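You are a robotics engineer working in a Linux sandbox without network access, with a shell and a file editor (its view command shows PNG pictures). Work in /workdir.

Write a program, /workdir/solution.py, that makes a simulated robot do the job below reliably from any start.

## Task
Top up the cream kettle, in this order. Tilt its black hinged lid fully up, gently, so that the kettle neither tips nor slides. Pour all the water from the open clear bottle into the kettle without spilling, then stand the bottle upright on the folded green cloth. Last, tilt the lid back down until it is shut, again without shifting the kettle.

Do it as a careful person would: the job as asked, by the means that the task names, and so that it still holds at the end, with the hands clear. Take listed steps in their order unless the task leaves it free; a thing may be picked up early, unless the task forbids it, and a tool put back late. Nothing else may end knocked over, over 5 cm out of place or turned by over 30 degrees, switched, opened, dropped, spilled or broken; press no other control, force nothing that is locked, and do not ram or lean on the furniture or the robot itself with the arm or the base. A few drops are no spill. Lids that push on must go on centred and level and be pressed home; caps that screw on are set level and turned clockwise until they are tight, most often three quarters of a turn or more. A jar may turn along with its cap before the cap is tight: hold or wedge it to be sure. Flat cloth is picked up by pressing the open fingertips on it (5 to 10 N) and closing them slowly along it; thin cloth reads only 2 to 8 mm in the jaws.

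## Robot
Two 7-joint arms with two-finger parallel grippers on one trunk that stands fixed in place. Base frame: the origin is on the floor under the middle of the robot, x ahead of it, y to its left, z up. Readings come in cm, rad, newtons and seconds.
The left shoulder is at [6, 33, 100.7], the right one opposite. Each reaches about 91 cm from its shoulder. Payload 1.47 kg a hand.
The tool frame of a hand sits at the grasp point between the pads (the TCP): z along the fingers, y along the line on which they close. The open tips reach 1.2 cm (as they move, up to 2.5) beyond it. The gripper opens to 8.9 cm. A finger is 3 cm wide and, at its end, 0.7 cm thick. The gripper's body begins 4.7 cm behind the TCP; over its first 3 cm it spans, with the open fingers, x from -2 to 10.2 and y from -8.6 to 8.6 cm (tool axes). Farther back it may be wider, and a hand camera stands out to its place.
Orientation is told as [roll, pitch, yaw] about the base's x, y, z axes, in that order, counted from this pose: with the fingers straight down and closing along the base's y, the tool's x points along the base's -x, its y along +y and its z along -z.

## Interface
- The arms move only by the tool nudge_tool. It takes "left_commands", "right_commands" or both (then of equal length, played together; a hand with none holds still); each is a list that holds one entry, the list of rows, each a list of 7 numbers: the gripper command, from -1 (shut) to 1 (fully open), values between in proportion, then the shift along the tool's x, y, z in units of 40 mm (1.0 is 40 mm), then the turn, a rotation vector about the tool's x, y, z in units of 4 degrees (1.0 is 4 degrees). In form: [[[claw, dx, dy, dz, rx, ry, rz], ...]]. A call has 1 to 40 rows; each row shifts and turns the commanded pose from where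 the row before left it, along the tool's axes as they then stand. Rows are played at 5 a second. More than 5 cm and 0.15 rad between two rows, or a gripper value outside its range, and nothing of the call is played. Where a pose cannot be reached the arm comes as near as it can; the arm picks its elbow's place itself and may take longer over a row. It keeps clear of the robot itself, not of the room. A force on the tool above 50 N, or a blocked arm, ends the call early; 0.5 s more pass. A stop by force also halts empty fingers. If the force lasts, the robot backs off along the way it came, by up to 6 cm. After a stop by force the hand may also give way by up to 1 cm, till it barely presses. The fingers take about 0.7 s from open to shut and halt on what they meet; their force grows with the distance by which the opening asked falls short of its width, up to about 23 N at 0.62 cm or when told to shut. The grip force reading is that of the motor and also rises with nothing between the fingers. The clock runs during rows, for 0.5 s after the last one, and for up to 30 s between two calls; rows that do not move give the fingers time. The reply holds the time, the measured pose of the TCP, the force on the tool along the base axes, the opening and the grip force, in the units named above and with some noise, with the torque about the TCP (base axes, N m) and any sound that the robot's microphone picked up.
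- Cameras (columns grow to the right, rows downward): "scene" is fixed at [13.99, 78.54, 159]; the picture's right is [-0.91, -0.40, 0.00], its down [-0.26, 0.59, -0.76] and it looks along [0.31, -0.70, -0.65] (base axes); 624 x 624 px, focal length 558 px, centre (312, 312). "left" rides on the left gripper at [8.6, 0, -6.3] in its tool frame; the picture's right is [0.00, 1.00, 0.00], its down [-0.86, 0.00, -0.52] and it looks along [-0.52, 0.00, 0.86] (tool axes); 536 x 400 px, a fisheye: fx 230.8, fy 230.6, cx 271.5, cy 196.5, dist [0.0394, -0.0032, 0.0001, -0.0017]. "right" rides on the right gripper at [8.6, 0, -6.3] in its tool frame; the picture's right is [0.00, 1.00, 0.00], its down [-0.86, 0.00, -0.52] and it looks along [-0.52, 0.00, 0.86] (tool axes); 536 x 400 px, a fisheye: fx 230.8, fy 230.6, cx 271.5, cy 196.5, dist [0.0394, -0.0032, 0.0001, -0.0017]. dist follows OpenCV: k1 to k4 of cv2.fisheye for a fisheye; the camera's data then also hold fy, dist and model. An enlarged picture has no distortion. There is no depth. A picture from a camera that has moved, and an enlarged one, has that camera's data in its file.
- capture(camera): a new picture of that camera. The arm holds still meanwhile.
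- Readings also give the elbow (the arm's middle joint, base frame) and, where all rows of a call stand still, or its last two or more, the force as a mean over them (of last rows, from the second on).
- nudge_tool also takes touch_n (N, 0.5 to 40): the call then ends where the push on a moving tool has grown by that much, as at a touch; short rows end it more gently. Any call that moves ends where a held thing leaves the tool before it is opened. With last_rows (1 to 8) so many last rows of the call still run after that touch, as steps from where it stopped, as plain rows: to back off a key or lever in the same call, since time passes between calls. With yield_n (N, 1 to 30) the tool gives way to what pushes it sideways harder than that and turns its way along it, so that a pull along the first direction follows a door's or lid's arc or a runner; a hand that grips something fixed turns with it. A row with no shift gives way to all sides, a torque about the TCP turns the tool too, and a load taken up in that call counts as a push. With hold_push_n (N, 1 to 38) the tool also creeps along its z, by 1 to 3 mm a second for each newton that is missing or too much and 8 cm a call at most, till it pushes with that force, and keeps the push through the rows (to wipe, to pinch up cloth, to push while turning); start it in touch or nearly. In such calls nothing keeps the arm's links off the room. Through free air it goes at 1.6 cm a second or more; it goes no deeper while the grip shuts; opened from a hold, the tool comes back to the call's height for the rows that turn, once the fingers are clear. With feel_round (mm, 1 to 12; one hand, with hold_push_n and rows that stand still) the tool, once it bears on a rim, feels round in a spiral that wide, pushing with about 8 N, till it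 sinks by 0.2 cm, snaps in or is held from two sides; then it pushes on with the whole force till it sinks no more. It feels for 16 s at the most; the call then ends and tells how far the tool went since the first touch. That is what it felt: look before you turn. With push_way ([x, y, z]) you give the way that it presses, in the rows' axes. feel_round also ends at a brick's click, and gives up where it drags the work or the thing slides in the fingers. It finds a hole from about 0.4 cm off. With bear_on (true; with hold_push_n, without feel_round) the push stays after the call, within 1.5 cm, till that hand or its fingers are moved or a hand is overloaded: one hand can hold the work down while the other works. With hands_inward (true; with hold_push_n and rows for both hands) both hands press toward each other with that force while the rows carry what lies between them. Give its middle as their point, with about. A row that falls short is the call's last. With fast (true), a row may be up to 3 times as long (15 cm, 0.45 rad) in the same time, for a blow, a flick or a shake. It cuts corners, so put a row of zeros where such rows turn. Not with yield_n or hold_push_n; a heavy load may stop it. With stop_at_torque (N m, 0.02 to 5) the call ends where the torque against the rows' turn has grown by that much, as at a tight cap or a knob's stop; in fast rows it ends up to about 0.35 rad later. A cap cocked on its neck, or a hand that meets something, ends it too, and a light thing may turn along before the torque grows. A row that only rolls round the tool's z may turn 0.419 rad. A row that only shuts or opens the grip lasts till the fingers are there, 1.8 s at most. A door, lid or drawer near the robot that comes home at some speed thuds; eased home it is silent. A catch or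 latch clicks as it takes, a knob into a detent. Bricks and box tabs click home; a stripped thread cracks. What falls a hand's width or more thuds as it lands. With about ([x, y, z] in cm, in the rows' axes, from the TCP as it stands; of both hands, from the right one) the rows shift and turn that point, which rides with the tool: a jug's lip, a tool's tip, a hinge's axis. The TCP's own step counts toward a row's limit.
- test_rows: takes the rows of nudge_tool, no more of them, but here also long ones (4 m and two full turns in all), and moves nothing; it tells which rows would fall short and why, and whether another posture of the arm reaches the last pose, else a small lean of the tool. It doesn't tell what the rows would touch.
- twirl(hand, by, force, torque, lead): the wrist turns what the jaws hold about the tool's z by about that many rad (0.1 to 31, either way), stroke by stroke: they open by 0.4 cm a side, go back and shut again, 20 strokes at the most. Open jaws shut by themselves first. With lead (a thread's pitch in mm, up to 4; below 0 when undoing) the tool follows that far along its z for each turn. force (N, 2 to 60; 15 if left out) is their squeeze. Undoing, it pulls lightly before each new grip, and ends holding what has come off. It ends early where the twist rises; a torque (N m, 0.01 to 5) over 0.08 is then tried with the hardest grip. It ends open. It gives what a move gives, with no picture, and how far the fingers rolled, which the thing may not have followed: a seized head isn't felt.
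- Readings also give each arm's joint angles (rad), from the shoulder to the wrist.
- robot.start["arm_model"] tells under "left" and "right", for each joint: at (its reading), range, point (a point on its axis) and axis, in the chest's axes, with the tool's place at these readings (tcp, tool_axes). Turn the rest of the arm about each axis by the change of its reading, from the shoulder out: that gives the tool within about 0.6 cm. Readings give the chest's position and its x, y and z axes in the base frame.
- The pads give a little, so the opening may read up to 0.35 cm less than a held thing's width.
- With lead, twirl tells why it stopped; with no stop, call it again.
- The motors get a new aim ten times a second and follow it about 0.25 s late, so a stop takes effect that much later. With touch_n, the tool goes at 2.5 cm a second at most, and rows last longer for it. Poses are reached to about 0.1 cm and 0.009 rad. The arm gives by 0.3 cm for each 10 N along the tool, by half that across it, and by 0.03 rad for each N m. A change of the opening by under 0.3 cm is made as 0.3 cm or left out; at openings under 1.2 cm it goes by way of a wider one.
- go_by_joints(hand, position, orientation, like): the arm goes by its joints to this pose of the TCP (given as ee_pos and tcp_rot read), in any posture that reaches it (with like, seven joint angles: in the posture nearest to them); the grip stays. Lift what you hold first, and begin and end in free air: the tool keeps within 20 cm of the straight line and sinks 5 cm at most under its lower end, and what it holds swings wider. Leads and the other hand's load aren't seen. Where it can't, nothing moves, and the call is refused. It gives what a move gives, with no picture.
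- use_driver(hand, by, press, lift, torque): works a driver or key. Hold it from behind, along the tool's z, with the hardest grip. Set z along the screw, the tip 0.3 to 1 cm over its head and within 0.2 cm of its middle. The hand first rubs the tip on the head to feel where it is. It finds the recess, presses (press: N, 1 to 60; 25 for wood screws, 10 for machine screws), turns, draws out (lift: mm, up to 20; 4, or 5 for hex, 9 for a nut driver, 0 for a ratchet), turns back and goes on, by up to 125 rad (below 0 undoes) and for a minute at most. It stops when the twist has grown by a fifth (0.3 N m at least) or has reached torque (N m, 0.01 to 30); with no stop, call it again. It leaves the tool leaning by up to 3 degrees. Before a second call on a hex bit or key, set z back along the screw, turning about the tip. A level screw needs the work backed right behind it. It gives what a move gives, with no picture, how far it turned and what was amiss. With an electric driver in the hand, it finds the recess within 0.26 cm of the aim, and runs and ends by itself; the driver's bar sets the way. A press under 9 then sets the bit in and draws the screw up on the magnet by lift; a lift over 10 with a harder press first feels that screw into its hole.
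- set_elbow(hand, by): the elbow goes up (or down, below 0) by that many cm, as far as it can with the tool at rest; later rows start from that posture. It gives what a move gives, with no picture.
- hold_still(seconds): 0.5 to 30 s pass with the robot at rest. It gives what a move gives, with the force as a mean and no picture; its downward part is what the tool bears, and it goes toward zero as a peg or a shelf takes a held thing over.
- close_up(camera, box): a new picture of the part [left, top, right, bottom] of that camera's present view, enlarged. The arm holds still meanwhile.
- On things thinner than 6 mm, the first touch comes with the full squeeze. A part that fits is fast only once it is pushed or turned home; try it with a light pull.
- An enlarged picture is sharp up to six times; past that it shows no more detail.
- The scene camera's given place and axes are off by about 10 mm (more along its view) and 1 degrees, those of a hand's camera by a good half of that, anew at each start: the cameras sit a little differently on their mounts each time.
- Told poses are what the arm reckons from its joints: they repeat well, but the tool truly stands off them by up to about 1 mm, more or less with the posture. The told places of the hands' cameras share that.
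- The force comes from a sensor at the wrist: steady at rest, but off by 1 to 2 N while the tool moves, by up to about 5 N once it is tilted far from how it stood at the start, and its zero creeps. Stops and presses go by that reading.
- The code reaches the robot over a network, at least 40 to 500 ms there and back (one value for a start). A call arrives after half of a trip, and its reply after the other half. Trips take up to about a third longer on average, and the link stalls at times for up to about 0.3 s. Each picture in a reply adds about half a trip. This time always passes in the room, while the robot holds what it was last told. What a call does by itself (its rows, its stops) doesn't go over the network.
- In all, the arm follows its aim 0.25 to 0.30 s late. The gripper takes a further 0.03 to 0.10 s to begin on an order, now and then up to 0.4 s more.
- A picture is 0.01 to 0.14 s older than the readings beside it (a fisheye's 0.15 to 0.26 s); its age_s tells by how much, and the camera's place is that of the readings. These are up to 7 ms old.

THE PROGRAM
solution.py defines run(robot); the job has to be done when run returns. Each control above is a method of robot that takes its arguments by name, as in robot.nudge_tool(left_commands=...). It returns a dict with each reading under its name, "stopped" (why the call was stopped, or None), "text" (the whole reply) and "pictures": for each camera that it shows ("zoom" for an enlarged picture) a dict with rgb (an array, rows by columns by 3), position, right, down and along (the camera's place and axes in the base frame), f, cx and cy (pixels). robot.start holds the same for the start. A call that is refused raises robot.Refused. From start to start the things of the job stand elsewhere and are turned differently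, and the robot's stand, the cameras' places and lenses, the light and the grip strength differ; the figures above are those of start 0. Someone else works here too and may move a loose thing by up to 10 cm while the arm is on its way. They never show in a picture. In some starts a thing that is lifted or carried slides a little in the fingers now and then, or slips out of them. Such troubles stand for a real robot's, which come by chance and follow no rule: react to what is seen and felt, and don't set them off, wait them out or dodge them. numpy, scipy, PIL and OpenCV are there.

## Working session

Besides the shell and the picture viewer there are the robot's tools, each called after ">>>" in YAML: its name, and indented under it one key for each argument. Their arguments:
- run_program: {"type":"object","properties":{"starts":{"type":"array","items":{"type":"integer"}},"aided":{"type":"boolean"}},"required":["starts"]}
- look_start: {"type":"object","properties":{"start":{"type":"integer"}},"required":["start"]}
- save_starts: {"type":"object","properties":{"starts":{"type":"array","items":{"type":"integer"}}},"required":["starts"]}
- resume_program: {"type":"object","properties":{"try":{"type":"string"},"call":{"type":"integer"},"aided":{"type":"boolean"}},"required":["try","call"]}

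Start 0 reads:
time_s: 0.0
left_ee_pos: [36.74, 13.59, 120.6]
left_tcp_rot: [0.0, 0.0, 0.0]
left_contact_force: [0.0, 0.0, 0.0]
left_moment: [0.0, 0.0, 0.0]
left_opening: 8.88
left_finger_force: 0.0
left_joint angles: [1.115, -0.312, -0.41, 1.63, -0.127, 1.798, -2.449]
left_elbow: [5.9, 37.88, 130.11]
right_ee_pos: [26.54, -53.99, 128.1]
right_tcp_rot: [-0.001, -0.002, 0.0]
right_contact_force: [0.0, 0.0, 0.0]
right_moment: [0.0, 0.0, 0.0]
right_opening: 8.88
right_finger_force: 0.1
right_joint angles: [-0.841, -0.347, 0.028, 1.436, 0.01, 2.051, 2.332]
right_elbow: [2.71, -29.09, 129.99]
chest position: [-0.01, 0.0, 100.71]
chest axes: [[1.0, 0.0, 0.0], [0.0, 1.0, 0.0], [0.0, 0.0, 1.0]]
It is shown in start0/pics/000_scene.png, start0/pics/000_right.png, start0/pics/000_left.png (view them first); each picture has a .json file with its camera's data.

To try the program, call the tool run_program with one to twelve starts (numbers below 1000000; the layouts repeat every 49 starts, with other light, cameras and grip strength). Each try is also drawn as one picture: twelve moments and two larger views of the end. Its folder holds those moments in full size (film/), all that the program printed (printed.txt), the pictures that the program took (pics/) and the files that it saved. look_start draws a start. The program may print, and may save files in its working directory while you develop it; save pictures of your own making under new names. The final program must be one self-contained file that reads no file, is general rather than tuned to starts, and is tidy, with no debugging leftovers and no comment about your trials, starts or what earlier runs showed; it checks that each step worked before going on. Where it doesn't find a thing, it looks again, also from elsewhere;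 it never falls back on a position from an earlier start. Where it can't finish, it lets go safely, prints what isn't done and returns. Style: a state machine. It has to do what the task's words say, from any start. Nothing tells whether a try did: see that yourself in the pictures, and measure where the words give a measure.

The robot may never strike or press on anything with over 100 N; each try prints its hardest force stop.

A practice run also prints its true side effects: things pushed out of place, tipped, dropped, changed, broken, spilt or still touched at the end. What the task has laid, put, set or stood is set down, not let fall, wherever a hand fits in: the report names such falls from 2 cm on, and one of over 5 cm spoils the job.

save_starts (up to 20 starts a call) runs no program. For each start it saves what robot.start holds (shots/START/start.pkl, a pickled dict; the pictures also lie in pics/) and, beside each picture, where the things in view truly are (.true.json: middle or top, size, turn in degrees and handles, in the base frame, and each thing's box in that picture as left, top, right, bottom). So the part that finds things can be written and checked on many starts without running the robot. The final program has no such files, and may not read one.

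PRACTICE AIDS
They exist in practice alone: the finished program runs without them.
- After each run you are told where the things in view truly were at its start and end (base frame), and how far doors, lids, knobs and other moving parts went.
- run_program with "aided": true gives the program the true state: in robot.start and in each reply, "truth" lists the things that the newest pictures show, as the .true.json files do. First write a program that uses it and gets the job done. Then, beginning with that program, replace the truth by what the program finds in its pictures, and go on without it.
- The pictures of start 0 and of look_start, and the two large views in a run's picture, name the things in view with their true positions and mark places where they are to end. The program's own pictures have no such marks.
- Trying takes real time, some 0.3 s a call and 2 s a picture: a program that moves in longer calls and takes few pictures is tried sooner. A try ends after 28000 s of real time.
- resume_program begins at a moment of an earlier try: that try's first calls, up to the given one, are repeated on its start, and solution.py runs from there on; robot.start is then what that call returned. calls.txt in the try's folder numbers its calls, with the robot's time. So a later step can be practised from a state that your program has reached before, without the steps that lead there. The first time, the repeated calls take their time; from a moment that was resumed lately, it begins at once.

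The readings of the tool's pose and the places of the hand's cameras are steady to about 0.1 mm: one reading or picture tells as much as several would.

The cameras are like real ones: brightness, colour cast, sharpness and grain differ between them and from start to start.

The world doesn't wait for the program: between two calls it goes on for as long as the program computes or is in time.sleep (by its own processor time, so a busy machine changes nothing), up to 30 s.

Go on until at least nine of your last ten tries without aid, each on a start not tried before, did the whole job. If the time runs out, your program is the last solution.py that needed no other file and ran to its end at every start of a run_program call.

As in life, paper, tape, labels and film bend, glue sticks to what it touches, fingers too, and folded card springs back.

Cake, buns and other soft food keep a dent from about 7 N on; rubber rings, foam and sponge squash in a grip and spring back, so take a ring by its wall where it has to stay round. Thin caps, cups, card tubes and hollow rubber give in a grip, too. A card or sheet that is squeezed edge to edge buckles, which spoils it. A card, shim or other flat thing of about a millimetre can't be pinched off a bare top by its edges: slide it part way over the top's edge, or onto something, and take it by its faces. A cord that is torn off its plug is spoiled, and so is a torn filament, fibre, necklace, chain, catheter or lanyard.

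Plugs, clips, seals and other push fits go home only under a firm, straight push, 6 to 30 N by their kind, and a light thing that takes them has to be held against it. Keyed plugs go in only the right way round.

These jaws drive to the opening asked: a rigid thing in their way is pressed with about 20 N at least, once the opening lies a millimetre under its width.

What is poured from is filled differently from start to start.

```bash
cd /workdir; ls -laR . | head -50; cat start0/pics/*.json; nproc; free -g; python3 -c "import cv2, scipy, numpy, sys; print(cv2.__version__, scipy.__version__, numpy.__version__, sys.version)"; pip list 2>/dev/null
```

```text
.:
total 16
drwxr-xr-x  4 agent agent 4096 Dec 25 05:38 .
drwxr-xr-x 22 root  root  4096 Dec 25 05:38 ..
drwxr-xr-x  2 agent agent 4096 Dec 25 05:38 pics
drwxr-xr-x  3 agent agent 4096 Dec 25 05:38 start0

./pics:
total 8
drwxr-xr-x 2 agent agent 4096 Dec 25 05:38 .
drwxr-xr-x 4 agent agent 4096 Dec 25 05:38 ..

./start0:
total 12
drwxr-xr-x 3 agent agent 4096 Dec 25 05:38 .
drwxr-xr-x 4 agent agent 4096 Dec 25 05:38 ..
drwxr-xr-x 2 agent agent 4096 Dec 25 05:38 pics

./start0/pics:
total 1128
drwxr-xr-x 2 agent agent   4096 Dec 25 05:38 .
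drwxr-xr-x 3 agent agent   4096 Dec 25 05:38 ..
-rw-r--r-- 1 agent agent    265 Jan  1  1970 000_left.json
-rw-r--r-- 1 agent agent 336627 Jan  1  1970 000_left.png
-rw-r--r-- 1 agent agent    273 Jan  1  1970 000_right.json
-rw-r--r-- 1 agent agent 304138 Jan  1  1970 000_right.png
-rw-r--r-- 1 agent agent    196 Jan  1  1970 000_scene.json
-rw-r--r-- 1 agent agent 486170 Jan  1  1970 000_scene.png
{"position": [28.12, 13.58, 126.86], "right": [0.0001, 1.0, 0.0017], "down": [0.856, -0.001, 0.5169], "along": [0.5169, 0.0014, -0.856], "f": 230.8, "cx": 271.5, "cy": 196.5, "fy": 230.6, "dist": [0.0394, -0.0032, 0.0001, -0.0017], "model": "fisheye", "age_s": 0.2}{"position": [17.92, -54.03, 134.37], "right": [-0.0001, 1.0, -0.0004], "down": [0.8553, 0.0004, 0.5181], "along": [0.5181, -0.0003, -0.8553], "f": 230.8, "cx": 271.5, "cy": 196.5, "fy": 230.6, "dist": [0.0394, -0.0032, 0.0001, -0.0017], "model": "fisheye", "age_s": 0.188}{"position": [13.99, 78.54, 159.0], "right": [-0.9145, -0.4046, 0.0], "down": [-0.2629, 0.5942, -0.7601], "along": [0.3075, -0.6951, -0.6498], "f": 558.0, "cx": 312.0, "cy": 312.0, "age_s": 0.092}2
               total        used        free      shared  buff/cache   available
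Mem:               3           0           3           0           0           3
Swap:              0           0           0
4.12.0 1.16.1 2.3.5 3.13.15 (main, Aug  5 2026, 12:25:43) [GCC 15.3.0]
```

View /workdir/start0/pics/000_scene.png

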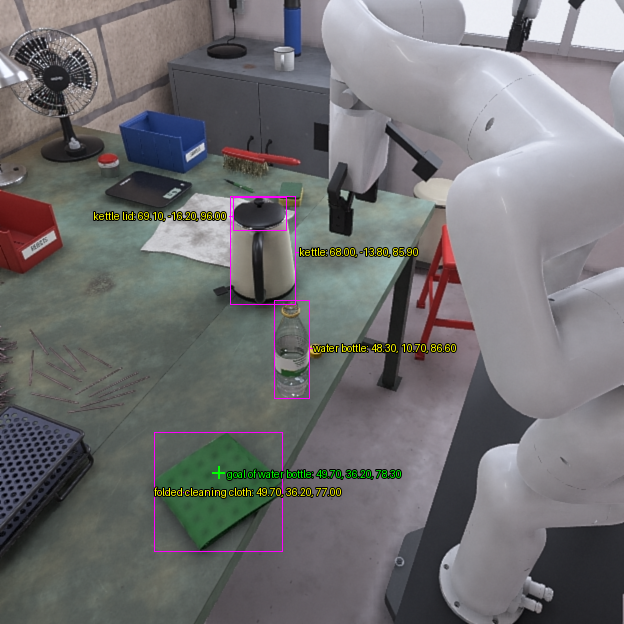

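View /workdir/start0/pics/000_right.png

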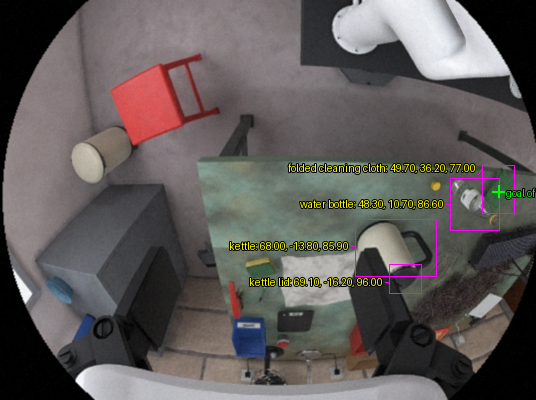

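View /workdir/start0/pics/000_left.png

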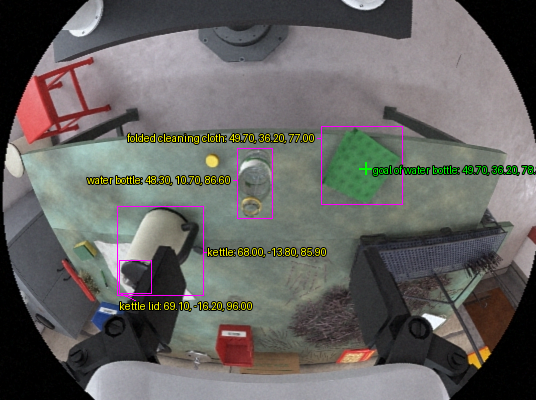

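>>> save_starts:
  starts: [0,1,2,3,4,5,6,7,8,9,10,11,12,13,14,15,16,17,18,19]

```text
shots/0: start.pkl, pics/000_scene.true.json, pics/000_right.true.json, pics/000_left.true.json
shots/1: start.pkl, pics/000_scene.true.json, pics/000_right.true.json, pics/000_left.true.json
shots/2: start.pkl, pics/000_scene.true.json, pics/000_right.true.json, pics/000_left.true.json
shots/3: start.pkl, pics/000_scene.true.json, pics/000_right.true.json, pics/000_left.true.json
shots/4: start.pkl, pics/000_scene.true.json, pics/000_right.true.json, pics/000_left.true.json
shots/5: start.pkl, pics/000_scene.true.json, pics/000_right.true.json, pics/000_left.true.json
shots/6: start.pkl, pics/000_scene.true.json, pics/000_right.true.json, pics/000_left.true.json
shots/7: start.pkl, pics/000_scene.true.json, pics/000_right.true.json, pics/000_left.true.json
shots/8: start.pkl, pics/000_scene.true.json, pics/000_right.true.json, pics/000_left.true.json
shots/9: start.pkl, pics/000_scene.true.json, pics/000_right.true.json, pics/000_left.true.json
shots/10: start.pkl, pics/000_scene.true.json, pics/000_right.true.json, pics/000_left.true.json
shots/11: start.pkl, pics/000_scene.true.json, pics/000_right.true.json, pics/000_left.true.json
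shots/12: start.pkl, pics/000_scene.true.json, pics/000_right.true.json, pics/000_left.true.json
shots/13: start.pkl, pics/000_scene.true.json, pics/000_right.true.json, pics/000_left.true.json
shots/14: start.pkl, pics/000_scene.true.json, pics/000_right.true.json, pics/000_left.true.json
shots/15: start.pkl, pics/000_scene.true.json, pics/000_right.true.json, pics/000_left.true.json
shots/16: start.pkl, pics/000_scene.true.json, pics/000_right.true.json, pics/000_left.true.json
shots/17: start.pkl, pics/000_scene.true.json, pics/000_right.true.json, pics/000_left.true.json
shots/18: start.pkl, pics/000_scene.true.json, pics/000_right.true.json, pics/000_left.true.json
shots/19: start.pkl, pics/000_scene.true.json, pics/000_right.true.json, pics/000_left.true.json
```

```bash
cd /workdir; ls shots/0 shots/0/pics; cat shots/0/pics/*.true.json; python3 -c "
import pickle
d=pickle.load(open('shots/0/start.pkl','rb'))
for k,v in d.items():
    if k=='pictures':
        for c,p in v.items(): print(c,{a:(b if a!='rgb' else b.shape) for a,b in p.items()})
    else: print(k,v)
"
```

```text
shots/0:
pics
start.pkl

shots/0/pics:
000_left.json
000_left.png
000_left.true.json
000_right.json
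000_right.png
000_right.true.json
000_scene.json
000_scene.png
000_scene.true.json
{"time_s": 0.0, "things": [{"name": "kettle lid", "centre": [69.1, -16.2, 96.0], "handles": [[69.8, -17.6, 98.4]], "moves": "turns", "axis": [-0.9, -0.43, 0.0], "pivot": [66.6, -10.9, 95.9], "now": -0.0, "shut_open": [0.0, 82.0], "box": [119, 260, 151, 293]}, {"name": "water bottle", "centre": [48.3, 10.7, 86.6], "size": [6.4, 6.4, 21.3], "yaw": -123.0, "tilt": 0, "foot_top_z": [76.0, 97.3], "box": [237, 148, 272, 218]}, {"name": "kettle", "centre": [68.0, -13.8, 85.9], "size": [21.9, 15.6, 19.6], "yaw": 116.0, "tilt": 1, "foot_top_z": [75.8, 96.0], "handles": [[64.0, -5.3, 87.2]], "box": [117, 206, 203, 295]}, {"name": "folded cleaning cloth", "centre": [49.7, 36.2, 77.0], "size": [16.1, 16.8, 2.0], "yaw": -25.0, "tilt": 0, "foot_top_z": [75.9, 78.1], "box": [321, 126, 402, 204]}]}{"time_s": 0.0, "things": [{"name": "kettle lid", "centre": [69.1, -16.2, 96.0], "handles": [[69.8, -17.6, 98.4]], "moves": "turns", "axis": [-0.9, -0.43, 0.0], "pivot": [66.6, -10.9, 95.9], "now": -0.0, "shut_open": [0.0, 82.0], "box": [389, 264, 421, 293]}, {"name": "water bottle", "centre": [48.3, 10.7, 86.6], "size": [6.4, 6.4, 21.3], "yaw": -123.0, "tilt": 0, "foot_top_z": [76.0, 97.3], "box": [450, 178, 499, 230]}, {"name": "kettle", "centre": [68.0, -13.8, 85.9], "size": [21.9, 15.6, 19.6], "yaw": 116.0, "tilt": 1, "foot_top_z": [75.8, 96.0], "handles": [[64.0, -5.3, 87.2]], "box": [355, 219, 436, 276]}, {"name": "folded cleaning cloth", "centre": [49.7, 36.2, 77.0], "size": [16.1, 16.8, 2.0], "yaw": -25.0, "tilt": 0, "foot_top_z": [75.9, 78.1], "box": [482, 165, 514, 213]}]}{"time_s": 0.0, "things": [{"name": "kettle lid", "centre": [69.1, -16.2, 96.0], "handles": [[69.8, -17.6, 98.4]], "moves": "turns",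 "axis": [-0.9, -0.43, 0.0], "pivot": [66.6, -10.9, 95.9], "now": -0.0, "shut_open": [0.0, 82.0], "box": [233, 197, 286, 230]}, {"name": "water bottle", "centre": [48.3, 10.7, 86.6], "size": [6.4, 6.4, 21.3], "yaw": -123.0, "tilt": 0, "foot_top_z": [76.0, 97.3], "box": [274, 300, 309, 398]}, {"name": "kettle", "centre": [68.0, -13.8, 85.9], "size": [21.9, 15.6, 19.6], "yaw": 116.0, "tilt": 1, "foot_top_z": [75.8, 96.0], "handles": [[64.0, -5.3, 87.2]], "box": [230, 196, 295, 304]}, {"name": "folded cleaning cloth", "centre": [49.7, 36.2, 77.0], "size": [16.1, 16.8, 2.0], "yaw": -25.0, "tilt": 0, "foot_top_z": [75.9, 78.1], "box": [154, 432, 282, 551]}]}stopped None
text time_s: 0.0
left_ee_pos: [36.74, 13.59, 120.6]
left_tcp_rot: [0.0, 0.0, 0.0]
left_contact_force: [0.0, 0.0, 0.0]
left_moment: [0.0, 0.0, 0.0]
left_opening: 8.88
left_finger_force: 0.0
left_joint angles: [1.115, -0.312, -0.41, 1.63, -0.127, 1.798, -2.449]
left_elbow: [5.9, 37.88, 130.11]
right_ee_pos: [26.54, -53.99, 128.1]
right_tcp_rot: [-0.001, -0.002, 0.0]
right_contact_force: [0.0, 0.0, 0.0]
right_moment: [0.0, 0.0, 0.0]
right_opening: 8.88
right_finger_force: 0.1
right_joint angles: [-0.841, -0.347, 0.028, 1.436, 0.01, 2.051, 2.332]
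right_elbow: [2.71, -29.09, 129.99]
chest position: [-0.01, 0.0, 100.71]
chest axes: [[1.0, 0.0, 0.0], [0.0, 1.0, 0.0], [0.0, 0.0, 1.0]]
time_s 0.0
left_ee_pos [36.74, 13.59, 120.6]
left_tcp_rot [0.0, 0.0, 0.0]
left_contact_force [0.0, 0.0, 0.0]
left_moment [0.0, 0.0, 0.0]
left_opening 8.88
left_finger_force 0.0
left_joint angles [1.115, -0.312, -0.41, 1.63, -0.127, 1.798, -2.449]
left_elbow [5.9, 37.88, 130.11]
right_ee_pos [26.54, -53.99, 128.1]
right_tcp_rot [-0.001, -0.002, 0.0]
right_contact_force [0.0, 0.0, 0.0]
right_moment [0.0, 0.0, 0.0]
right_opening 8.88
right_finger_force 0.1
right_joint angles [-0.841, -0.347, 0.028, 1.436, 0.01, 2.051, 2.332]
right_elbow [2.71, -29.09, 129.99]
chest position [-0.01, 0.0, 100.71]
chest axes [[1.0, 0.0, 0.0], [0.0, 1.0, 0.0], [0.0, 0.0, 1.0]]
scene {'position': array([ 13.99,  78.54, 159.  ]), 'right': array([-0.9145, -0.4046,  0.    ]), 'down': array([-0.2629,  0.5942, -0.7601]), 'along': array([ 0.3075, -0.6951, -0.6498]), 'f': 558.0, 'cx': 312.0, 'cy': 312.0, 'age_s': 0.092, 'rgb': (624, 624, 3)}
right {'position': array([ 17.92, -54.03, 134.37]), 'right': array([-1.e-04,  1.e+00, -4.e-04]), 'down': array([8.553e-01, 4.000e-04, 5.181e-01]), 'along': array([ 5.181e-01, -3.000e-04, -8.553e-01]), 'f': 230.8, 'cx': 271.5, 'cy': 196.5, 'fy': 230.6, 'dist': array([ 0.0394, -0.0032,  0.0001, -0.0017]), 'model': 'fisheye', 'age_s': 0.188, 'rgb': (400, 536, 3)}
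left {'position': array([ 28.12,  13.58, 126.86]), 'right': array([1.0e-04, 1.0e+00, 1.7e-03]), 'down': array([ 0.856 , -0.001 ,  0.5169]), 'along': array([ 0.5169,  0.0014, -0.856 ]), 'f': 230.8, 'cx': 271.5, 'cy': 196.5, 'fy': 230.6, 'dist': array([ 0.0394, -0.0032,  0.0001, -0.0017]), 'model': 'fisheye', 'age_s': 0.2, 'rgb': (400, 536, 3)}
arm_model {'left': {'at': [1.11457, -0.31224, -0.4105, 1.62979, -0.12654, 1.79839, -2.44817], 'range': [[-3.05433, 3.05433], [-2.02458, 2.05949], [-3.05433, 3.05433], [-0.05236, 3.15905], [-3.05433, 3.05433], [-1.65806, 3.10669], [-3.05433, 3.05433]], 'point': [[6.0, 33.0, 0.0], [6.0, 33.0, 0.0], [2.03, 41.08, 27.88], [5.93, 37.89, 29.36], [30.89, 18.42, 44.56], [30.89, 18.42, 44.56], [36.74, 13.57, 34.86]], 'axis': [[0.0, 0.0, -1.0], [0.8977, 0.4405, 0.0], [0.1353, -0.2758, -0.9516], [0.6558, 0.7449, -0.1226], [-0.7494, 0.6227, -0.2252], [0.639, 0.7692, 0.0004], [0.0002, -0.0007, 1.0]], 'slides': [False, False, False, False, False, False, False], 'tcp': [36.73, 13.58, 19.88], 'tool_axes': [[-1.0, -0.0002, 0.0002], [-0.0002, 1.0, 0.0007], [-0.0002, 0.0007, -1.0]]}, 'right': {'at': [-0.84107, -0.34767, 0.02845, 1.43641, 0.01082, 2.05094, 2.33193], 'range': [[-3.05433, 3.05433], [-2.02458, 2.05949], [-3.05433, 3.05433], [-0.05236, 3.15905], [-3.05433, 3.05433], [-1.65806, 3.10669], [-3.05433, 3.05433]], 'point': [[6.0, -33.0, 0.0], [6.0, -33.0, 0.0], [-0.66, -25.56, 27.55], [2.74, -29.14, 29.33], [21.27, -48.44, 52.08], [21.27, -48.44, 52.08], [26.52, -53.96, 42.39]], 'axis': [[0.0, 0.0, 1.0], [0.7453, 0.6667, 0.0], [-0.2272, 0.254, 0.9401], [0.7273, 0.6863, -0.0097], [0.6114, -0.6413, 0.4635], [0.7238, 0.69, -0.0001], [0.0012, -0.0014, -1.0]], 'slides': [False, False, False, False, False, False, False], 'tcp': [26.54, -53.98, 27.41],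 'tool_axes': [[-1.0, -0.0002, -0.0012], [-0.0002, 1.0, -0.0014], [0.0012, -0.0014, -1.0]]}}
```

>>> save_starts:
  starts: [20,21,22,23,24,25,26,27,28,29,30,31,32,33,34,35,36,37,38,39]

```text
shots/20: start.pkl, pics/000_scene.true.json, pics/000_right.true.json, pics/000_left.true.json
shots/21: start.pkl, pics/000_scene.true.json, pics/000_right.true.json, pics/000_left.true.json
shots/22: start.pkl, pics/000_scene.true.json, pics/000_right.true.json, pics/000_left.true.json
shots/23: start.pkl, pics/000_scene.true.json, pics/000_right.true.json, pics/000_left.true.json
shots/24: start.pkl, pics/000_scene.true.json, pics/000_right.true.json, pics/000_left.true.json
shots/25: start.pkl, pics/000_scene.true.json, pics/000_right.true.json, pics/000_left.true.json
shots/26: start.pkl, pics/000_scene.true.json, pics/000_right.true.json, pics/000_left.true.json
shots/27: start.pkl, pics/000_scene.true.json, pics/000_right.true.json, pics/000_left.true.json
shots/28: start.pkl, pics/000_scene.true.json, pics/000_right.true.json, pics/000_left.true.json
shots/29: start.pkl, pics/000_scene.true.json, pics/000_right.true.json, pics/000_left.true.json
shots/30: start.pkl, pics/000_scene.true.json, pics/000_right.true.json, pics/000_left.true.json
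shots/31: start.pkl, pics/000_scene.true.json, pics/000_right.true.json, pics/000_left.true.json
shots/32: start.pkl, pics/000_scene.true.json, pics/000_right.true.json, pics/000_left.true.json
shots/33: start.pkl, pics/000_scene.true.json, pics/000_right.true.json, pics/000_left.true.json
shots/34: start.pkl, pics/000_scene.true.json, pics/000_right.true.json, pics/000_left.true.json
shots/35: start.pkl, pics/000_scene.true.json, pics/000_right.true.json, pics/000_left.true.json
shots/36: start.pkl, pics/000_scene.true.json, pics/000_right.true.json, pics/000_left.true.json
shots/37: start.pkl, pics/000_scene.true.json, pics/000_right.true.json, pics/000_left.true.json
shots/38: start.pkl, pics/000_scene.true.json, pics/000_right.true.json, pics/000_left.true.json
shots/39: start.pkl, pics/000_scene.true.json, pics/000_right.true.json, pics/000_left.true.json
```

>>> save_starts:
  starts: [40,41,42,43,44,45,46,47,48,49,50,51,52,53,54,55,56,57,58,59]

```text
shots/40: start.pkl, pics/000_scene.true.json, pics/000_right.true.json, pics/000_left.true.json
shots/41: start.pkl, pics/000_scene.true.json, pics/000_right.true.json, pics/000_left.true.json
shots/42: start.pkl, pics/000_scene.true.json, pics/000_right.true.json, pics/000_left.true.json
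shots/43: start.pkl, pics/000_scene.true.json, pics/000_right.true.json, pics/000_left.true.json
shots/44: start.pkl, pics/000_scene.true.json, pics/000_right.true.json, pics/000_left.true.json
shots/45: start.pkl, pics/000_scene.true.json, pics/000_right.true.json, pics/000_left.true.json
shots/46: start.pkl, pics/000_scene.true.json, pics/000_right.true.json, pics/000_left.true.json
shots/47: start.pkl, pics/000_scene.true.json, pics/000_right.true.json, pics/000_left.true.json
shots/48: start.pkl, pics/000_scene.true.json, pics/000_right.true.json, pics/000_left.true.json
shots/49: start.pkl, pics/000_scene.true.json, pics/000_right.true.json, pics/000_left.true.json
shots/50: start.pkl, pics/000_scene.true.json, pics/000_right.true.json, pics/000_left.true.json
shots/51: start.pkl, pics/000_scene.true.json, pics/000_right.true.json, pics/000_left.true.json
shots/52: start.pkl, pics/000_scene.true.json, pics/000_right.true.json, pics/000_left.true.json
shots/53: start.pkl, pics/000_scene.true.json, pics/000_right.true.json, pics/000_left.true.json
shots/54: start.pkl, pics/000_scene.true.json, pics/000_right.true.json, pics/000_left.true.json
shots/55: start.pkl, pics/000_scene.true.json, pics/000_right.true.json, pics/000_left.true.json
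shots/56: start.pkl, pics/000_scene.true.json, pics/000_right.true.json, pics/000_left.true.json
shots/57: start.pkl, pics/000_scene.true.json, pics/000_right.true.json, pics/000_left.true.json
shots/58: start.pkl, pics/000_scene.true.json, pics/000_right.true.json, pics/000_left.true.json
shots/59: start.pkl, pics/000_scene.true.json, pics/000_right.true.json, pics/000_left.true.json
```

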